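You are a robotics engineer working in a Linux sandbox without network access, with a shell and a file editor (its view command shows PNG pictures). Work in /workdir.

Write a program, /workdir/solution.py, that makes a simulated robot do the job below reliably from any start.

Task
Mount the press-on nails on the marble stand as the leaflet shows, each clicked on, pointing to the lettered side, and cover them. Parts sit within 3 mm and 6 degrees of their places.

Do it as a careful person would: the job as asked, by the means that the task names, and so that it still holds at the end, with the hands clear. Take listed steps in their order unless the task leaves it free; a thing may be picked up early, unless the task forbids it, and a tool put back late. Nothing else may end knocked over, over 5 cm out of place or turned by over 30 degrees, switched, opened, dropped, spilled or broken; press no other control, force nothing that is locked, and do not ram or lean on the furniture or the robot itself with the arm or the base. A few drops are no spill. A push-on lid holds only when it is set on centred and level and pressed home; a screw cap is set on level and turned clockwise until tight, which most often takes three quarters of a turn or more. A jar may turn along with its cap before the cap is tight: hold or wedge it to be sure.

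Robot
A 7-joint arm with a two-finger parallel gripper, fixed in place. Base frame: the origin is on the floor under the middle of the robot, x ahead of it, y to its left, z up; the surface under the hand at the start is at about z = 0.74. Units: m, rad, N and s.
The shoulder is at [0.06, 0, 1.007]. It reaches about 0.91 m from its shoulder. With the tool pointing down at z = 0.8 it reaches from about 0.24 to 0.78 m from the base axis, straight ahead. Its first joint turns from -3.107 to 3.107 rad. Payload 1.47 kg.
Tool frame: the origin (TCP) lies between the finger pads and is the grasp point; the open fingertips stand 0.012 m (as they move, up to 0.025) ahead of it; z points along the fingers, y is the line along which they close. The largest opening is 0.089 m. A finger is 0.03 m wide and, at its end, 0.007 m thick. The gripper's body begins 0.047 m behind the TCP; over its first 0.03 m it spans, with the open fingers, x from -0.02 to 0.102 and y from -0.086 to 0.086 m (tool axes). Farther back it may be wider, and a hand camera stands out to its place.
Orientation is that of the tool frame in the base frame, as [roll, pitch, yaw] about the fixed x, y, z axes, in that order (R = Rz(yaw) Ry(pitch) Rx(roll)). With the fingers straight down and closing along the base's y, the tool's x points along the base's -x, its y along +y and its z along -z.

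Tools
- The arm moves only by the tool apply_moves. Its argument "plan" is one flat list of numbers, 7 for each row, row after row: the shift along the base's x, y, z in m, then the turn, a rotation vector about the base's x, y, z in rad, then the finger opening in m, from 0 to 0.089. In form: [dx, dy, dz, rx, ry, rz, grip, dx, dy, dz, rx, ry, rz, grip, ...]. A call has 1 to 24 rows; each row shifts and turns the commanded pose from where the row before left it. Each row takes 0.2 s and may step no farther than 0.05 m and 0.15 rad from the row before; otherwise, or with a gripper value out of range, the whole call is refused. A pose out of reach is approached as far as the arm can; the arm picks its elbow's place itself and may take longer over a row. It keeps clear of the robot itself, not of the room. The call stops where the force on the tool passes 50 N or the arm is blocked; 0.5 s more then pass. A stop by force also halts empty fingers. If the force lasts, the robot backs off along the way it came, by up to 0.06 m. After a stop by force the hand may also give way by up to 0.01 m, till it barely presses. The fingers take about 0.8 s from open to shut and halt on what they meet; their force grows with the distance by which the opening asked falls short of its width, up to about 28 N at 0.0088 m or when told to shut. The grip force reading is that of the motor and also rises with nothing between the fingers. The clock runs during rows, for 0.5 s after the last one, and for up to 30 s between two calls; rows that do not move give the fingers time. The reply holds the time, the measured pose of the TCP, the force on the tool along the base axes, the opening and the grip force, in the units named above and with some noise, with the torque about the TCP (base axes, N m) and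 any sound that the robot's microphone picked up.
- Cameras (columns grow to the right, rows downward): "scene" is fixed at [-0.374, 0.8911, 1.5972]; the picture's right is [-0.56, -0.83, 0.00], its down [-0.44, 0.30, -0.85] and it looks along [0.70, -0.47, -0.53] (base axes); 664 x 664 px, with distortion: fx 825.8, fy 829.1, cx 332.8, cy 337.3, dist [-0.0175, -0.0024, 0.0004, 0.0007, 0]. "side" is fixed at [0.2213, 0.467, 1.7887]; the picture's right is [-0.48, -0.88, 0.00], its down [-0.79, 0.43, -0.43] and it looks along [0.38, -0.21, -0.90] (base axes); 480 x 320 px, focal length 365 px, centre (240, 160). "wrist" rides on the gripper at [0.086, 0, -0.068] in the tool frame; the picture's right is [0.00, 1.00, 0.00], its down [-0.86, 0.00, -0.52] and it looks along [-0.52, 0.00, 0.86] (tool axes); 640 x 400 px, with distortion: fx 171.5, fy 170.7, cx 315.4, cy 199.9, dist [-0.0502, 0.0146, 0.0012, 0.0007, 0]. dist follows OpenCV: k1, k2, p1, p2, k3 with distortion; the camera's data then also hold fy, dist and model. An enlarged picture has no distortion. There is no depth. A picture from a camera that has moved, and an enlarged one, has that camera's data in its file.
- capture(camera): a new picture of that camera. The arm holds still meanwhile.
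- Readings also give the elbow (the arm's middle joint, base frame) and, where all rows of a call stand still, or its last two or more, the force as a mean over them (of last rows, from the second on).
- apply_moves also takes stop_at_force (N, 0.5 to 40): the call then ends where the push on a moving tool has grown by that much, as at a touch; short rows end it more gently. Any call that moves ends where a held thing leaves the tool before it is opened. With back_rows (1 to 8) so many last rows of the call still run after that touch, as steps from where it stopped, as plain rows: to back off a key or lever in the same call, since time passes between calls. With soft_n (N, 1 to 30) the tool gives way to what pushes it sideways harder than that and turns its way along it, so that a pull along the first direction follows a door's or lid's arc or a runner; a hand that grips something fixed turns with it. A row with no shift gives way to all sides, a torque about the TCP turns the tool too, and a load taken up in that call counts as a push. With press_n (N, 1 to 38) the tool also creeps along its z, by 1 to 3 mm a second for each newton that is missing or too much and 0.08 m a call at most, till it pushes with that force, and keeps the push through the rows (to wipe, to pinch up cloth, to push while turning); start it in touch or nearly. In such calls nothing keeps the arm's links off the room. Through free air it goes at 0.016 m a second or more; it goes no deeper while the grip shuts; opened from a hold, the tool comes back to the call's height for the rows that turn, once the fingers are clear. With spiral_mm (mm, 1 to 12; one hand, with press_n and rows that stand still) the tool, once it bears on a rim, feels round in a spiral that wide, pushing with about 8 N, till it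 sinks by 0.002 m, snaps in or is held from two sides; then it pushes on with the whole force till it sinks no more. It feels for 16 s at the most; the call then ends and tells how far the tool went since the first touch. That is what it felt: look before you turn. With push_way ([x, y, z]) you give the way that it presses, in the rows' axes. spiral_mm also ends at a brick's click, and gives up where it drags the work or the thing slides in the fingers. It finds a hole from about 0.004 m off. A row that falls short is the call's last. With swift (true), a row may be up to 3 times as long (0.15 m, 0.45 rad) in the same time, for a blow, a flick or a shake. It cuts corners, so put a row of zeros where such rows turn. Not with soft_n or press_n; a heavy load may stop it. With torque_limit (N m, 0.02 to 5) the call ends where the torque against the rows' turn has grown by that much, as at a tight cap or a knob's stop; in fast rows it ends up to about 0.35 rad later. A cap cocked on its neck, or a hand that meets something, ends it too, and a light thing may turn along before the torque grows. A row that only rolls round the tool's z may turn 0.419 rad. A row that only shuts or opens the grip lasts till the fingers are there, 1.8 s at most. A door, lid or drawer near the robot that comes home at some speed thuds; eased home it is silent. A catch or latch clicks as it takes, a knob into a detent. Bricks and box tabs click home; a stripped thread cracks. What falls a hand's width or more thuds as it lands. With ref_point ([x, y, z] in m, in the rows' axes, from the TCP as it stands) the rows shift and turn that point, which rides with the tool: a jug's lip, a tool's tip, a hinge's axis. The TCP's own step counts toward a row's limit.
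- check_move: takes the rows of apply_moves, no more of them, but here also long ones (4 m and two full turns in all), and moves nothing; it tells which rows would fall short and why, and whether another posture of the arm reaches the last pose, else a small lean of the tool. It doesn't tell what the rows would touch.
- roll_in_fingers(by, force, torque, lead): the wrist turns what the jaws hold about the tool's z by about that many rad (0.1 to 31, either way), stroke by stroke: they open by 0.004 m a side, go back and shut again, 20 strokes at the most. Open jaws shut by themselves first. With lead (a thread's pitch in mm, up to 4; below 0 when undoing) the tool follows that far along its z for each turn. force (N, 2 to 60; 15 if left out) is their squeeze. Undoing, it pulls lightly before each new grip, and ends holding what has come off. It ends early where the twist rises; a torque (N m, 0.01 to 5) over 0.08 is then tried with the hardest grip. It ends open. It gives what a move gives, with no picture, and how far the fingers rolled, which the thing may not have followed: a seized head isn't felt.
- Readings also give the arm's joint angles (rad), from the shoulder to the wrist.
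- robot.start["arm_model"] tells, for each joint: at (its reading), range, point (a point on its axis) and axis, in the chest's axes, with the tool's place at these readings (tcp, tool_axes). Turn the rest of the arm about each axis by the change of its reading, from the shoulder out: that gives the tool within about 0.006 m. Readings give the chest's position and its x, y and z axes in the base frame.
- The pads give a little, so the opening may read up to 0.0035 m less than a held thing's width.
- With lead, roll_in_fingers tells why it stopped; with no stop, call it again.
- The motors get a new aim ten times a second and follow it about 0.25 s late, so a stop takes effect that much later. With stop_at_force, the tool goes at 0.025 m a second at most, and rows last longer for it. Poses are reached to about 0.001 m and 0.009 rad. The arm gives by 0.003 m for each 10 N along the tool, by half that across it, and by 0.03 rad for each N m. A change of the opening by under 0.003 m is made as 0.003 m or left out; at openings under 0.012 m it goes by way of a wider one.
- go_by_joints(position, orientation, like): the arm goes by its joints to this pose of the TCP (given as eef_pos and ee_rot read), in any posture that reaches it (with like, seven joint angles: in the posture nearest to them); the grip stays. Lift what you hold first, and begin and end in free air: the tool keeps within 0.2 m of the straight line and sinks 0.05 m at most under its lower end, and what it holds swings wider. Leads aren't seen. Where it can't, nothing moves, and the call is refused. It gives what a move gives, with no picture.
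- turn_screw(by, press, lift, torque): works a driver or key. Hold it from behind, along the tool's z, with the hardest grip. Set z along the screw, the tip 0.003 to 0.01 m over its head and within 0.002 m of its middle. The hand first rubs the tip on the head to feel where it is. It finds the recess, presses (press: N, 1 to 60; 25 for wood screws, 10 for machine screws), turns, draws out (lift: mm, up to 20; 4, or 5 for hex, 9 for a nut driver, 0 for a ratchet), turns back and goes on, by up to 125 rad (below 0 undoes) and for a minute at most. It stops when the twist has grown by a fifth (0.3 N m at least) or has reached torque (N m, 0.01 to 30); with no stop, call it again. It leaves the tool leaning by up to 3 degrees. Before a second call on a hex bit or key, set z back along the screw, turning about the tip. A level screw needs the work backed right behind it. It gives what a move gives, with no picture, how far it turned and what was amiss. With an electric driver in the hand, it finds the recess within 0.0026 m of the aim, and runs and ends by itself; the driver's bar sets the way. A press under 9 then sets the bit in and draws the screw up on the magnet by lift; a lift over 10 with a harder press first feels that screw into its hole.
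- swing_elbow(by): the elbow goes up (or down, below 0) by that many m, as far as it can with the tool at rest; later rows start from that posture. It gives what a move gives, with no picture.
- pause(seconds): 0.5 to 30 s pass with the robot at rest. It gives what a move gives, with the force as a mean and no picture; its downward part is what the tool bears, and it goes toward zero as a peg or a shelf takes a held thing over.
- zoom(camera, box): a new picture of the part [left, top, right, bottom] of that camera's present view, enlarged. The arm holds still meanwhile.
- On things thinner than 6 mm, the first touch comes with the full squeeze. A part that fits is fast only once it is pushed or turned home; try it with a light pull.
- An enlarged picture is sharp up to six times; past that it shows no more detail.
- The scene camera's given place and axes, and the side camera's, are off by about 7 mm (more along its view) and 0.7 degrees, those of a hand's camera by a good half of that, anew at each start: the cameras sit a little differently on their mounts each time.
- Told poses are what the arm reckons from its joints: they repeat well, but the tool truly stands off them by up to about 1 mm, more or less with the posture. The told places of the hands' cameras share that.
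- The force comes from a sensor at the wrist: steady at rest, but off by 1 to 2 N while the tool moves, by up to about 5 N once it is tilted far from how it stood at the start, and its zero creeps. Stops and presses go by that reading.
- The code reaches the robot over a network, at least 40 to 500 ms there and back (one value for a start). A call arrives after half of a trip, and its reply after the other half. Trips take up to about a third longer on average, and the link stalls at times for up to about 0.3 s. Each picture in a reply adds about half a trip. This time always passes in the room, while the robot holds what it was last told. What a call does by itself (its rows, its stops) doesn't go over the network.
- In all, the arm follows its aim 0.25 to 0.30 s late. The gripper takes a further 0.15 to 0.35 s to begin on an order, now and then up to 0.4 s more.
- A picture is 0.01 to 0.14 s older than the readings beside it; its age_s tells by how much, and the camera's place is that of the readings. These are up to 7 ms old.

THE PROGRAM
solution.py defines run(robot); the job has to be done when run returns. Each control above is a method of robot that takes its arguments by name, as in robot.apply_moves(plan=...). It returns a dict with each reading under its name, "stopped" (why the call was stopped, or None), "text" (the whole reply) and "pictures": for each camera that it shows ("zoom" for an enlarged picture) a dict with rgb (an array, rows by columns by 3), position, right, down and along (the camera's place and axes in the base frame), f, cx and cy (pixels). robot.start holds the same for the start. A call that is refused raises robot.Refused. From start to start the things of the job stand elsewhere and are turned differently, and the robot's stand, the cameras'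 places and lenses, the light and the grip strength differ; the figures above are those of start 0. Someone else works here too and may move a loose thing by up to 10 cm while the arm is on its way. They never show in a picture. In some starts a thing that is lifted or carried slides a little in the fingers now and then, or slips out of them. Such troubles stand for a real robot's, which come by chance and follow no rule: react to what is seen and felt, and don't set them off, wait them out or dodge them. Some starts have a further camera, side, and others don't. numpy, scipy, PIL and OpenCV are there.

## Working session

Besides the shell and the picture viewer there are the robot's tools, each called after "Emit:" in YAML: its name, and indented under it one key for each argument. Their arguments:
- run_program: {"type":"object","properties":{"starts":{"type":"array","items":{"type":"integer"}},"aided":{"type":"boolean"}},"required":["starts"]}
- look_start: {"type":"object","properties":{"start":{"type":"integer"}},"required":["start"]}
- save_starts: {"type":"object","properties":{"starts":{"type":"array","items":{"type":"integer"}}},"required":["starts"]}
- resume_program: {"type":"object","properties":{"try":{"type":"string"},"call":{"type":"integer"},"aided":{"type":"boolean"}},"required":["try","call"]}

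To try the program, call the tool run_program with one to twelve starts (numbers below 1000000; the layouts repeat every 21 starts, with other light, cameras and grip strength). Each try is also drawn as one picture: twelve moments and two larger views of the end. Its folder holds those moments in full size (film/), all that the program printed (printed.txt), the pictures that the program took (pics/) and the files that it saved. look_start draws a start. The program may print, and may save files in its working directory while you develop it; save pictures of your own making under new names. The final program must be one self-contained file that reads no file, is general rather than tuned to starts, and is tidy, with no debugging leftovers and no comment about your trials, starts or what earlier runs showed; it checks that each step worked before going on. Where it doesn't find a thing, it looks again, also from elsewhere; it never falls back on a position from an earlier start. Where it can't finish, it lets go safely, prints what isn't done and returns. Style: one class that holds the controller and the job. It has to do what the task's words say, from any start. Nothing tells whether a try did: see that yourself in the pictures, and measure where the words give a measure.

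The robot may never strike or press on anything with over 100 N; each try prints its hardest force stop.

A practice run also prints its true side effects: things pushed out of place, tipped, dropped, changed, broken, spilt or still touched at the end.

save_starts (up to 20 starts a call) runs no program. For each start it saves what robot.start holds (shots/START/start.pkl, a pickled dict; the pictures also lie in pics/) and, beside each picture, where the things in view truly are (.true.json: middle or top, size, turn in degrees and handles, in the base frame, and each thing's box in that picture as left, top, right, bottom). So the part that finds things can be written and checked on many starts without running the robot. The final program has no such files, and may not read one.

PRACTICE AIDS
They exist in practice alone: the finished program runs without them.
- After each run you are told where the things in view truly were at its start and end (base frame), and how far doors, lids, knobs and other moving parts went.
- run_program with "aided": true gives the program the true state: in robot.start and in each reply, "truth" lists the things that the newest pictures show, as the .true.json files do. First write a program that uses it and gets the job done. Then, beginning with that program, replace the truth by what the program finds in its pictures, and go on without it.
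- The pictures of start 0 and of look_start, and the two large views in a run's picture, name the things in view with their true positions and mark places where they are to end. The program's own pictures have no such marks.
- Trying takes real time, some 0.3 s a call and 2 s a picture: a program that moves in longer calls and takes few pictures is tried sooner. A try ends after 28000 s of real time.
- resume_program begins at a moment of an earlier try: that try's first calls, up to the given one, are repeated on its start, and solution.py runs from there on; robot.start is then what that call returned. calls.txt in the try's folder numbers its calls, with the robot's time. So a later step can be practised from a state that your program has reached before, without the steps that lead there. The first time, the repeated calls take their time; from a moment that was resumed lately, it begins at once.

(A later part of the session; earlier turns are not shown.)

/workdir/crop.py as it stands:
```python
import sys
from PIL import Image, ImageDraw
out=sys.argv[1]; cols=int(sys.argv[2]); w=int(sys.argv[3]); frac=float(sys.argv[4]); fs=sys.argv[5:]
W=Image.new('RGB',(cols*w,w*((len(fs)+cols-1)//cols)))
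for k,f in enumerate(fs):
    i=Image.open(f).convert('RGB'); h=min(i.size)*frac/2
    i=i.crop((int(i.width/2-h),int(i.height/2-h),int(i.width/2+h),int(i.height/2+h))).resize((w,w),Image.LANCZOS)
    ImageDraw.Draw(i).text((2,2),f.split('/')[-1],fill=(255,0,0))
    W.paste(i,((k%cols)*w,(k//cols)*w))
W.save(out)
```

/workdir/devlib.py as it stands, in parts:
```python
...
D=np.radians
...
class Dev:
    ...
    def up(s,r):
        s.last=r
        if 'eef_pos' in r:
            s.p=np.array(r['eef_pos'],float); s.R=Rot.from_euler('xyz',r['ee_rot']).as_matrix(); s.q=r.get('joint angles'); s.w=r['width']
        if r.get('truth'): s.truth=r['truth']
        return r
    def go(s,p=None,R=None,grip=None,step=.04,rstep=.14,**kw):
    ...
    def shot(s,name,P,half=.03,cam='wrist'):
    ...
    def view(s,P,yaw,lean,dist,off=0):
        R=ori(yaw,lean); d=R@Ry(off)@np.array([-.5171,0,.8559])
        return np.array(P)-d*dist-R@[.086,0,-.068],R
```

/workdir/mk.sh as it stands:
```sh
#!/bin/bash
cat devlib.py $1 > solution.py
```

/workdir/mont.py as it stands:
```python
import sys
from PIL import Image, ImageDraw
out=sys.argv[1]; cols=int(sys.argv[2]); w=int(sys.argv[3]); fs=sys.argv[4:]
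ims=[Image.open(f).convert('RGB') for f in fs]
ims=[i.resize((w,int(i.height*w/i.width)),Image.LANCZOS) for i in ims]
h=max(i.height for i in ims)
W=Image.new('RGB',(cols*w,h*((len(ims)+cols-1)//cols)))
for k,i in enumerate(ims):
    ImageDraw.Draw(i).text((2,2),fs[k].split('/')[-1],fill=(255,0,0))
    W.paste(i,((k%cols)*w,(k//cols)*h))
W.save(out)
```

View /workdir/pics/a.png

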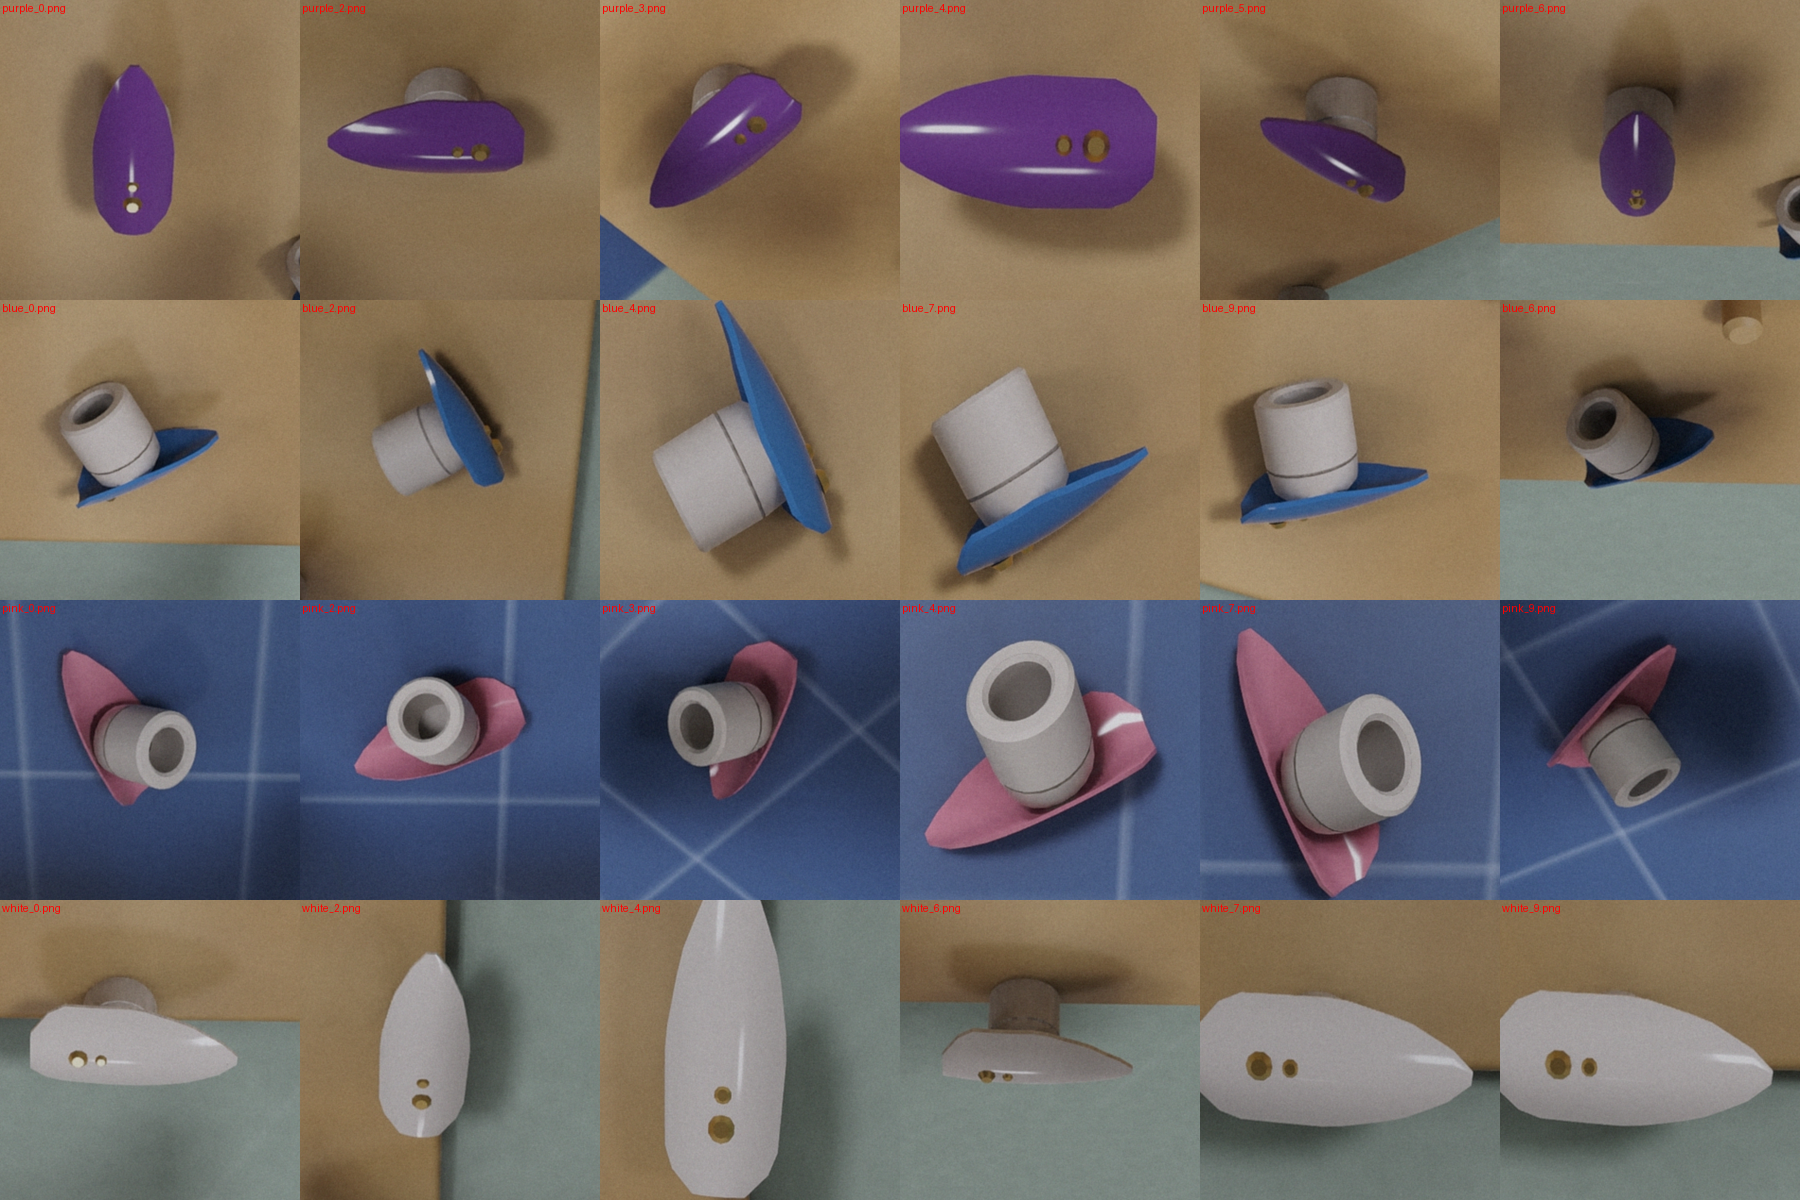

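```bash
cd /workdir; python3 -c "
import pickle,numpy as np
from scipy.spatial.transform import Rotation as Rot
for n in ('purple','white','red'):
  for i in range(12):
    d=pickle.load(open(f'runs/005_start1/{n}_{i}.pkl','rb'))
    print(n,i,d['p'],np.round(Rot.from_matrix(d['R']@np.diag([-1,1,-1])).as_euler('ZYX',degrees=True)),d['q'])
print(d['pic'])
print(d['R'].T@(d['pic']['position']-d['p']), d['R'].T@np.array([d['pic'][k] for k in ('right','down','along')]).T)
for s in range(0,20,3):
    d=pickle.load(open(f'shots/{s}/start.pkl','rb')); w=d['pictures']['wrist']; R=Rot.from_euler('xyz',d['ee_rot']).as_matrix()
    print(s,np.round(R.T@(w['position']-d['eef_pos']),4),np.round(R.T@w['along'],4),w['f'],w['fy'],w['cx'],w['cy'],w['dist'],d['joint angles'])
"; sed -n 128,140p runs/005_start1/calls.txt; python3 -c "import numpy,scipy,cv2;print(numpy.__version__,scipy.__version__,cv2.__version__)"; python3 -c "import matplotlib" ; python3 -c "import mujoco"; which gcc
```

```text
purple 0 [ 0.5632 -0.2148  0.8165] [-0.  0. -0.] [1.752, -0.935, -1.911, 1.836, -0.988, 1.143, -2.937]
purple 1 [ 0.5601 -0.2212  0.8161] [-45.   0.  -0.] [1.787, -0.84, -2.007, 1.847, -0.88, 1.065, -2.218]
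purple 2 [ 0.5545 -0.2233  0.8164] [-90.  -0.   0.] [1.829, -0.733, -2.108, 1.885, -0.768, 0.977, -1.499]
purple 3 [ 0.5482 -0.2209  0.8156] [-135.   -0.    0.] [1.899, -0.635, -2.22, 1.923, -0.646, 0.909, -0.775]
purple 4 [ 0.5546 -0.2983  0.8086] [-90.   0.  -0.] [1.819, -0.836, -2.161, 1.716, -0.796, 1.044, -1.632]
purple 5 [ 0.5351 -0.1967  0.8201] [-45. -25.  -0.] [1.703, -0.476, -2.073, 2.285, -1.326, 0.546, -1.705]
purple 6 [ 0.528  -0.2146  0.8198] [  0. -25.   0.] [1.367, -0.773, -1.909, 2.292, -1.204, 0.442, -2.836]
purple 7 [ 0.6377 -0.2138  0.8086] [ 0.  0. -0.] [2.058, -1.012, -2.077, 1.503, -0.929, 1.192, -3.004]
purple 8 [ 0.6151 -0.211   0.8106] [13.  0.  0.] [1.869, -1.555, -1.457, 1.581, -1.553, 1.688, -3.056]
purple 9 [ 0.615  -0.2113  0.8104] [13.  0.  0.] [1.869, -1.553, -1.459, 1.581, -1.553, 1.688, -3.056]
purple 10 [ 0.615  -0.2113  0.8104] [13.  0.  0.] [1.869, -1.553, -1.459, 1.581, -1.553, 1.688, -3.056]
purple 11 [ 0.5631 -0.2145  0.8162] [ 0. -0. -0.] [1.688, -1.548, -1.449, 1.801, -1.522, 1.684, -2.793]
white 0 [ 0.6158 -0.2784  0.8172] [-0. -0.  0.] [1.848, -1.471, -1.531, 1.44, -1.475, 1.62, -2.986]
white 1 [ 0.6136 -0.2827  0.8169] [-45.   0.  -0.] [1.847, -1.456, -1.548, 1.433, -1.459, 1.613, -2.218]
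white 2 [ 0.6083 -0.2857  0.8162] [-90.   0.   0.] [1.82, -1.445, -1.56, 1.461, -1.445, 1.592, -1.433]
white 3 [ 0.6014 -0.2834  0.8163] [-135.   -0.   -0.] [1.806, -1.417, -1.581, 1.484, -1.415, 1.581, -0.635]
white 4 [ 0.6084 -0.3607  0.8086] [-90.   0.   0.] [1.864, -1.445, -1.606, 1.23, -1.44, 1.58, -1.621]
white 5 [ 0.589  -0.2584  0.8195] [-45. -25.  -0.] [1.552, -1.372, -1.609, 2.019, -1.833, 1.311, -1.859]
white 6 [ 0.5812 -0.2773  0.8195] [ -0. -25.   0.] [1.393, -1.494, -1.602, 1.976, -1.62, 1.091, -2.883]
white 7 [ 0.6786 -0.2772  0.8097] [ 0. -3.  0.] [2.059, -1.518, -1.513, 1.159, -1.546, 1.592, -3.061]
white 8 [ 0.6792 -0.2765  0.8097] [ 0. -3.  0.] [2.061, -1.518, -1.513, 1.155, -1.546, 1.592, -3.061]
white 9 [ 0.6792 -0.2766  0.8098] [ 0. -3.  0.] [2.061, -1.518, -1.513, 1.155, -1.546, 1.592, -3.061]
white 10 [ 0.6783 -0.2771  0.8096] [ 0. -3.  0.] [2.058, -1.538, -1.487, 1.162, -1.574, 1.609, -3.061]
white 11 [ 0.6166 -0.2761  0.8162] [-0. -0. -0.] [1.857, -1.534, -1.464, 1.442, -1.548, 1.679, -2.981]
red 0 [ 0.61   -0.3121  0.8159] [ 0.  0. -0.] [1.847, -1.524, -1.477, 1.372, -1.545, 1.677, -3.061]
red 1 [ 0.6049 -0.3369  0.8162] [-45.   0.   0.] [1.834, -1.52, -1.48, 1.325, -1.541, 1.67, -2.334]
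red 2 [ 0.5993 -0.3397  0.8165] [-90.   0.   0.] [1.812, -1.515, -1.485, 1.349, -1.536, 1.663, -1.548]
red 3 [ 0.5937 -0.3368  0.817 ] [-135.    0.   -0.] [1.789, -1.51, -1.491, 1.381, -1.52, 1.66, -0.756]
red 4 [ 0.5984 -0.4149  0.8077] [-90.   0.   0.] [1.895, -1.515, -1.513, 1.056, -1.55, 1.648, -1.759]
red 5 [ 0.581  -0.3139  0.8193] [-45. -25.   0.] [1.484, -1.494, -1.56, 1.957, -1.885, 1.349, -2.016]
red 6 [ 0.5725 -0.3313  0.8197] [ -0. -25.   0.] [1.365, -1.6, -1.539, 1.878, -1.632, 1.178, -3.032]
red 7 [ 0.6296 -0.332   0.8135] [ -1. -12.  -0.] [1.735, -1.632, -1.424, 1.482, -1.665, 1.499, -3.06]
red 8 [ 0.6294 -0.3322  0.8136] [ -1. -12.  -0.] [1.735, -1.63, -1.424, 1.482, -1.665, 1.499, -3.06]
red 9 [ 0.6294 -0.3322  0.8136] [ -1. -12.  -0.] [1.735, -1.63, -1.424, 1.482, -1.665, 1.499, -3.06]
red 10 [ 0.6294 -0.3322  0.8136] [ -1. -12.  -0.] [1.735, -1.63, -1.424, 1.482, -1.665, 1.499, -3.06]
red 11 [ 0.6239 -0.3323  0.8144] [ -1. -10.  -0.] [1.744, -1.518, -1.527, 1.461, -1.546, 1.452, -3.06]
{'position': array([ 0.528 , -0.3296,  0.8659]), 'right': array([ 0.0178,  0.9998, -0.0077]), 'down': array([ 0.7571, -0.0086,  0.6532]), 'along': array([ 0.653 , -0.0175, -0.7571]), 'f': 999.3, 'cx': 310.9, 'cy': 343.2, 'age_s': 0.038}
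[ 0.08597068  0.00043838 -0.06682215] [[ 1.08144847e-03 -8.55696682e-01 -5.17415083e-01]
 [ 9.99987034e-01  2.74060388e-04  1.34267548e-03]
 [-9.65929130e-04 -5.17424122e-01  8.55684223e-01]]
0 [ 0.0874 -0.0003 -0.0672] [-0.5171 -0.0015  0.8559] 171.5 170.7 315.4 199.9 [-0.0502  0.0146  0.0012  0.0007  0.    ] [1.391, -0.941, -0.761, 2.159, -0.599, 1.731, -2.37]
3 [ 0.0876  0.     -0.0669] [-5.188e-01  7.000e-04  8.548e-01] 171.5 170.7 315.4 199.9 [-0.0502  0.0146  0.0012  0.0007  0.    ] [1.173, -0.492, -0.668, 2.145, -0.3, 1.401, -2.527]
6 [ 0.0858 -0.0003 -0.0672] [-0.5187  0.0012  0.855 ] 171.5 170.7 315.4 199.9 [-0.0502  0.0146  0.0012  0.0007  0.    ] [-0.698, -0.262, 0.105, 2.03, 0.03, 1.368, 2.541]
9 [ 0.087   0.0013 -0.0667] [-5.178e-01 -8.000e-04  8.555e-01] 171.5 170.7 315.4 199.9 [-0.0502  0.0146  0.0012  0.0007  0.    ] [-0.579, -0.014, -0.044, 1.951, 0.0, 1.203, 2.519]
12 [ 0.0875 -0.0001 -0.067 ] [-0.5171 -0.0014  0.8559] 171.5 170.7 315.4 199.9 [-0.0502  0.0146  0.0012  0.0007  0.    ] [-1.717, -0.759, 1.023, 1.916, 0.632, 1.662, 2.361]
15 [ 0.0871 -0.001  -0.067 ] [-5.168e-01 -4.000e-04  8.562e-01] 171.5 170.7 315.4 199.9 [-0.0502  0.0146  0.0012  0.0007  0.    ] [-0.859, -0.513, -0.019, 2.302, -0.009, 1.354, 2.269]
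18 [ 0.0874 -0.0006 -0.0674] [-0.5175 -0.0012  0.8557] 171.5 170.7 315.4 199.9 [-0.0502  0.0146  0.0012  0.0007  0.    ] [1.215, -0.614, -0.581, 2.185, -0.323, 1.492, -2.395]
128 132.7 s apply_moves
129 133.6 s apply_moves
130 133.7 s zoom
131 136.2 s apply_moves
132 137.8 s apply_moves
133 137.9 s zoom
134 139.1 s apply_moves
135 139.9 s apply_moves
136 140.1 s zoom
137 141.1 s apply_moves
138 142.0 s apply_moves
139 142.1 s zoom
140 143.2 s apply_moves
2.3.5 1.16.1 4.12.0Traceback (most recent call last):
  File "<string>", line 1, in <module>
    import matplotlib
ModuleNotFoundError: No module named 'matplotlib'
which: no gcc in (/usr/local/sbin:/usr/local/bin:/usr/sbin:/usr/bin:/sbin:/bin)
```

```bash
cd /workdir; cat >> devlib.py <<'E'
def skew(v):
    return np.array([[0,-v[2],v[1]],[v[2],0,-v[0]],[-v[1],v[0],0]])
class Kin:
    def __init__(s,start):
        m=start['arm_model']; c=np.array(start['chest position'])
        s.at=np.array(m['at']); s.pt=np.array(m['point'])+c; s.ax=np.array(m['axis']); s.ax/=np.linalg.norm(s.ax,axis=1)[:,None]
        s.lo,s.hi=np.array(m['range']).T; s.tcp=np.array(m['tcp'])+c; s.R0=Rot.from_matrix(np.array(m['tool_axes']).T).as_matrix()
    def fk(s,q):
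        q=np.atleast_2d(q); n=len(q); R=np.tile(np.eye(3),(n,1,1)); t=np.zeros((n,3)); P=[];A=[]
        for i in range(7):
            P.append(R@s.pt[i]+t); A.append(R@s.ax[i]); K=skew(s.ax[i]); a=(q[:,i]-s.at[i])[:,None,None]
            R=R@(np.eye(3)+np.sin(a)*K+(1-np.cos(a))*K@K); t=P[-1]-R@s.pt[i]
        return R@s.tcp+t,R@s.R0,np.stack(P,1),np.stack(A,1)
    def ik(s,p,R,q,it=60):
        q=np.array(q,float)
        for _ in range(it):
            p1,R1,P,A=s.fk(q)
            e=np.c_[p-p1,.25*Rot.from_matrix(R@R1.transpose(0,2,1)).as_rotvec()]
            J=np.concatenate([np.cross(A,p1[:,None]-P),.25*A],2)
            dq=(J@np.linalg.solve(J.transpose(0,2,1)@J+4e-4*np.eye(6),e[...,None]))[...,0]
            q+=dq*np.minimum(1,.3/(np.abs(dq).max(1,keepdims=True)+1e-9))
            q[:,6]=(q[:,6]+np.pi)%(2*np.pi)-np.pi
            q[:,:6]=np.clip(q[:,:6],s.lo[:6]+.1,s.hi[:6]-.1)
        return q,np.linalg.norm(e,axis=1)
    def best(s,p,R,q0):
        az=np.arctan2(p[1],p[0]-.06)
        S=[q0]+[[az+k*1.2,-.2-.5*abs(k),-k*.9,1.9,-k*.5,1.4,0] for k in (-1.3,-1,-.5,0,.5,1,1.3)]
        S=np.array(S,float); _,R1,_,_=s.fk(S); M=R1.transpose(0,2,1)@R; S[:,6]+=np.arctan2(M[:,1,0]-M[:,0,1],M[:,0,0]+M[:,1,1])
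        q,e=s.ik(p,R,S); P=s.fk(q)[2]
        m=np.minimum(q-s.lo,s.hi-q).min(1)
        c=e*1e3+10*np.maximum(0,.4-m)+.1*np.abs(q-q0).sum(1)+8*np.maximum(0,1.2-P[:,3,2])
        i=c.argmin(); return q[i],e[i]
def jump(s,p,R):
    if not hasattr(s,'kin'): s.kin=Kin(s.r.start)
    q,e=s.kin.best(np.array(p,float),R,np.array(s.q))
    try:
        r=s.up(s.r.go_by_joints(position=[float(x) for x in p],orientation=[float(x) for x in Rot.from_matrix(R).as_euler('xyz')],like=[float(x) for x in q]))
    except s.r.Refused as ex:
        print('refused',ex,np.round(q,2),e); return False
    if s.verbose: print('jump',np.round(p,3),np.round(s.p-p,4),np.round(q,2),np.round(s.q-q,2),'%.4f'%e,r['stopped'],r['time'])
    return True
Dev.jump=jump
E
cat > e.py <<'E'
def run(robot):
    d=Dev(robot)
    TT=d.truth['things'] if isinstance(d.truth,dict) else d.truth
    T={t['name'].split()[0]:t for t in TT}
    c=robot.start['pictures']['scene']
    P=np.array([.42,-.12,.95])
    v=P-c['position']; v/=np.linalg.norm(v)
    x=np.cross(v,[0,0,1]); x/=np.linalg.norm(x)
    P=np.array([.45,.0,.93]); v=P-c['position']; v/=np.linalg.norm(v); x=np.cross(v,[0,0,1]); x/=np.linalg.norm(x); z=np.cross(v,x)
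    print(z)
    k=0
    for R in (np.array([np.cross(v,z),v,z]).T,np.array([v,np.cross(z,v),z]).T):
        if d.jump(P,R):
          for g in (.089,.04,.014):
            d.go(grip=g); d.shot('hand%d'%k,d.p+d.R@[0,0,-.08],.16,'scene'); d.shot('fing%d'%k,d.p+d.R@[0,0,-.01],.05,'scene'); k+=1
    d.go(grip=.089)
    def orbit(name,P,views,half=.02):
        for i,(yaw,lean,dist,off) in enumerate(views):
            p,R=d.view(P,D(yaw),D(lean),dist,D(off))
            if d.jump(p+[0,0,.07],R):
                d.verbose=False; d.go(p,R); d.shot('%s_%d'%(name,i),P,half); d.go(p+[0,0,.07]); d.verbose=True
    V=[(0,0,.17,0),(-90,0,.17,0),(90,0,.17,0),(180,0,.17,0),(0,0,.14,30),(0,30,.2,0)]
    orbit('hup',[.46,.28,.763],V,.03)
    orbit('hly',[.483,.502,.749],V,.03)
    orbit('stand',[.552,.1,.767],[(0,0,.22,0),(-90,0,.22,0),(90,0,.22,0),(0,0,.18,30),(0,30,.25,0),(180,0,.25,0)],.09)
    orbit('cover',[.64,.105,.79],[(0,0,.2,0),(-45,0,.22,0),(45,0,.22,0),(0,30,.25,0)],.09)
    d.shot('knob',[.64,.105,.815],.02)
E
./mk.sh e.py
```

```text
(no output)
```

Emit:
run_program:
  starts: [1]
  aided: true

```text
start 1: the program ran to its end; ended at 152 s after 110 calls; force stops 0; side effects: none; picture: runs/006_start1/film.png
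truly, at the start (base frame, m): marble nail stand middle [0.552, 0.1, 0.753], turned -89.0 degrees; nail tip holder middle [0.46, 0.28, 0.763], turned 23.0 degrees; nail tip holder middle [0.483, 0.502, 0.749], turned -91.0 degrees; nail tip holder middle [0.553, 0.385, 0.771], turned -94.0 degrees; nail tip holder middle [0.732, 0.351, 0.763], turned -154.0 degrees; nail tip holder middle [0.477, 0.375, 0.749], turned -83.0 degrees; clear dust cover middle [0.64, 0.105, 0.782], turned -90.0 degrees; red press-on nail middle [0.599, -0.331, 0.756], turned -73.0 degrees; pink press-on nail middle [0.441, 0.094, 0.748], turned 116.0 degrees; white press-on nail middle [0.608, -0.277, 0.756], turned 176.0 degrees; purple press-on nail middle [0.554, -0.215, 0.756], turned -91.0 degrees; blue press-on nail middle [0.585, -0.176, 0.754], turned 13.0 degrees; tip holder board middle [0.563, 0.384, 0.744], turned -94.0 degrees
truly, at the end (base frame, m): marble nail stand middle [0.552, 0.1, 0.753], turned -89.0 degrees; nail tip holder middle [0.46, 0.28, 0.763], turned 23.0 degrees; nail tip holder middle [0.483, 0.502, 0.749], turned -91.0 degrees; nail tip holder middle [0.553, 0.385, 0.771], turned -94.0 degrees; nail tip holder middle [0.732, 0.351, 0.763], turned -154.0 degrees; nail tip holder middle [0.477, 0.375, 0.749], turned -83.0 degrees; clear dust cover middle [0.64, 0.105, 0.782], turned -90.0 degrees; red press-on nail middle [0.599, -0.331, 0.756], turned -73.0 degrees; pink press-on nail middle [0.441, 0.094, 0.748], turned 116.0 degrees; white press-on nail middle [0.608, -0.277, 0.756], turned 176.0 degrees; purple press-on nail middle [0.554, -0.215, 0.756], turned -91.0 degrees; blue press-on nail middle [0.585, -0.176, 0.754], turned 13.0 degrees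; nail display leaflet middle [0.838, 0.092, 0.873], turned -97.0 degrees; tip holder board middle [0.563, 0.384, 0.744], turned -94.0 degrees; nail tip board middle [0.566, -0.215, 0.747], turned -91.0 degrees
6
jump [0.481 0.502 0.897] [ 0.0003  0.0002 -0.    ] [ 0.65  0.74  0.35  1.22 -0.25  1.22 -2.14] [-0.02  0.    0.03  0.01 -0.02 -0.    0.01] 0.0000 None 58.5
jump [0.483 0.504 0.897] [ 0.0002 -0.0006 -0.0001] [ 0.63  0.76  0.39  1.2  -0.28  1.24 -0.56] [ 0.   -0.   -0.01 -0.    0.01  0.   -0.  ] 0.0000 None 64.0
jump [0.483 0.5   0.897] [ 0.0003  0.     -0.0002] [ 0.63  0.75  0.38  1.22 -0.27  1.23  2.58] [ 0.03 -0.01 -0.04 -0.    0.03 -0.01 -0.02] 0.0000 None 71.0
jump [0.485 0.502 0.897] [0.0002 0.0001 0.0002] [ 0.67  0.75  0.32  1.2  -0.23  1.23  0.98] [ 0.01  0.   -0.01 -0.01  0.01  0.01 -0.01] 0.0000 None 76.3
jump [0.566 0.502 0.891] [-0.0006 -0.0009  0.0001] [ 0.74  1.2   0.21  0.4  -0.2   1.55 -2.32] [-0.01 -0.02  0.01  0.04 -0.   -0.02  0.01] 0.0010 None 83.5
jump [0.416 0.502 0.9  ] [ 0.0001 -0.0005  0.0001] [ 1.04  0.41  0.04  1.81 -0.7   0.79 -1.6 ] [-0.01 -0.    0.01  0.   -0.01  0.    0.01] 0.0000 None 88.7
jump [0.524 0.1   0.957] [ 0.0001  0.0002 -0.0005] [ 1.98 -0.73 -1.46  1.99 -0.75  1.33 -2.37] [ 0.    0.01 -0.01 -0.    0.01 -0.   -0.01] 0.0000 None 94.0
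jump [0.552 0.128 0.957] [-0.0001 -0.0002 -0.0001] [ 2.17 -0.71 -1.6   1.86 -0.73  1.33 -0.8 ] [ 0.    0.01 -0.01 -0.    0.01 -0.   -0.01] 0.0000 None 99.2
jump [0.552 0.072 0.957] [ 0.0002 -0.0002 -0.0004] [ 2.01 -0.7  -1.56  1.9  -0.73  1.33  2.24] [-0.    0.06 -0.03  0.    0.05 -0.03 -0.03] 0.0000 None 106.1
jump [0.634 0.1   0.949] [0.0003 0.     0.    ] [ 2.45 -0.77 -1.9   1.53 -0.74  1.38 -2.53] [-0.02 -0.04  0.04 -0.   -0.04  0.02  0.02] 0.0000 None 114.8
jump [0.442 0.1   0.942] [-0.0006 -0.0003 -0.0003] [ 1.29 -0.86 -0.93  2.7  -1.25  0.9  -1.96] [-0.05  0.04  0.03  0.01  0.03 -0.05 -0.01] 0.0000 None 119.5
jump [0.595 0.1   0.983] [ 0.0002 -0.0004 -0.0005] [ 0.8   0.3  -0.71  1.69  0.21  1.22  0.04] [-0.03 -0.01  0.04 -0.   -0.01 -0.    0.01] 0.0000 None 125.2
jump [0.623 0.105 0.963] [ 0.     -0.0001  0.    ] [ 2.5  -0.6  -2.04  1.57 -0.55  1.31 -2.61] [-0.03 -0.05  0.07 -0.01 -0.06  0.03  0.03] 0.0000 None 131.5
jump [0.62  0.125 0.98 ] [ 0.0004 -0.0002  0.0001] [ 2.5  -0.66 -1.95  1.52 -0.62  1.39 -1.76] [-0.02 -0.03  0.04 -0.   -0.04  0.02  0.02] 0.0000 None 135.8
jump [0.62  0.085 0.98 ] [ 0.0003 -0.0001 -0.0004] [ 0.73  0.4  -0.71  1.58  0.27  1.26  2.33] [ 0.01  0.   -0.01  0.    0.   -0.   -0.  ] 0.0000 None 143.9
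jump [0.53  0.105 0.965] [ 0.0004 -0.0002 -0.0001] [-1.11 -0.85  1.26  2.41  1.13  0.75  2.62] [ 0.01  0.03 -0.   -0.   -0.02 -0.02  0.01] 0.0000 None 149.6
```

```bash
cd /workdir; D=runs/006_start1; head -22 $D/printed.txt | cut -c1-170 | grep -v ^go; ls $D/*.png | wc -l; python3 crop.py pics/a.png 6 290 .9 $D/hup_*.png $D/hly_*.png; python3 mont.py pics/b.png 3 560 $D/hand{0,2,3}.png $D/fing{2,3,5}.png;  python3 mont.py pics/c.png 3 600 $D/stand_{0,3,4}.png $D/cover_{0,3}.png $D/knob.png
```

```text
[-0.60538646 -0.60707199 -0.51475318]
jump [0.45 0.   0.93] [-0.0002  0.0012  0.    ] [ 0.59  0.52 -0.36  1.67 -0.35  1.87 -2.12] [-0.01 -0.    0.02 -0.   -0.    0.    0.  ] 0.0000 None 2.3
jump [0.45 0.   0.93] [ 0.0002 -0.0001  0.    ] [ 0.58  0.51 -0.35  1.67 -0.35  1.87 -0.54] [-0.01 -0.    0.01  0.   -0.    0.    0.01] 0.0000 None 12.2
jump [0.458 0.28  0.911] [-0.0006  0.0004  0.0004] [ 0.61  0.12  0.    2.07  0.    0.95 -2.53] [-0.06 -0.    0.06  0.   -0.01  0.    0.01] 0.0000 None 24.6
jump [0.46  0.282 0.911] [ 0.0003 -0.0001 -0.0002] [ 0.53  0.13  0.08  2.06 -0.01  0.96 -0.95] [ 0.06  0.   -0.07 -0.    0.01  0.   -0.01] 0.0000 None 30.0
jump [0.46  0.278 0.911] [ 0.      0.0005 -0.0001] [ 0.58  0.12  0.03  2.07 -0.    0.96  2.18] [-0. -0.  0.  0.  0. -0.  0.] 0.0000 None 36.8
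jump [0.462 0.28  0.911] [ 0.0006 -0.0003 -0.0005] [ 0.57  0.13  0.04  2.06 -0.01  0.96  0.61] [-0.09  0.    0.1  -0.   -0.02  0.    0.02] 0.0000 None 41.9
jump [0.543 0.28  0.905] [ 0.0002 -0.0001 -0.0004] [ 0.51  0.35  0.01  1.77 -0.01  1.02 -2.61] [-0.03  0.    0.03 -0.   -0.01  0.    0.  ] 0.0000 None 49.1
jump [0.393 0.28  0.914] [-0.0004 -0.0002 -0.0002] [ 0.51 -0.24  0.28  2.58 -0.66  0.51 -1.8 ] [-0.01 -0.    0.01  0.    0.   -0.   -0.  ] 0.0000 None 53.6
jump [0.481 0.502 0.897] [ 0.0003  0.0002 -0.    ] [ 0.65  0.74  0.35  1.22 -0.25  1.22 -2.14] [-0.02  0.    0.03  0.01 -0.02 -0.    0.01] 0.0000 None 58.5
jump [0.483 0.504 0.897] [ 0.0002 -0.0006 -0.0001] [ 0.63  0.76  0.39  1.2  -0.28  1.24 -0.56] [ 0.   -0.   -0.01 -0.    0.01  0.   -0.  ] 0.0000 None 64.0
jump [0.483 0.5   0.897] [ 0.0003  0.     -0.0002] [ 0.63  0.75  0.38  1.22 -0.27  1.23  2.58] [ 0.03 -0.01 -0.04 -0.    0.03 -0.01 -0.02] 0.0000 None 71.0
jump [0.485 0.502 0.897] [0.0002 0.0001 0.0002] [ 0.67  0.75  0.32  1.2  -0.23  1.23  0.98] [ 0.01  0.   -0.01 -0.01  0.01  0.01 -0.01] 0.0000 None 76.3
jump [0.566 0.502 0.891] [-0.0006 -0.0009  0.0001] [ 0.74  1.2   0.21  0.4  -0.2   1.55 -2.32] [-0.01 -0.02  0.01  0.04 -0.   -0.02  0.01] 0.0010 None 83.5
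jump [0.416 0.502 0.9  ] [ 0.0001 -0.0005  0.0001] [ 1.04  0.41  0.04  1.81 -0.7   0.79 -1.6 ] [-0.01 -0.    0.01  0.   -0.01  0.    0.01] 0.0000 None 88.7
36
```

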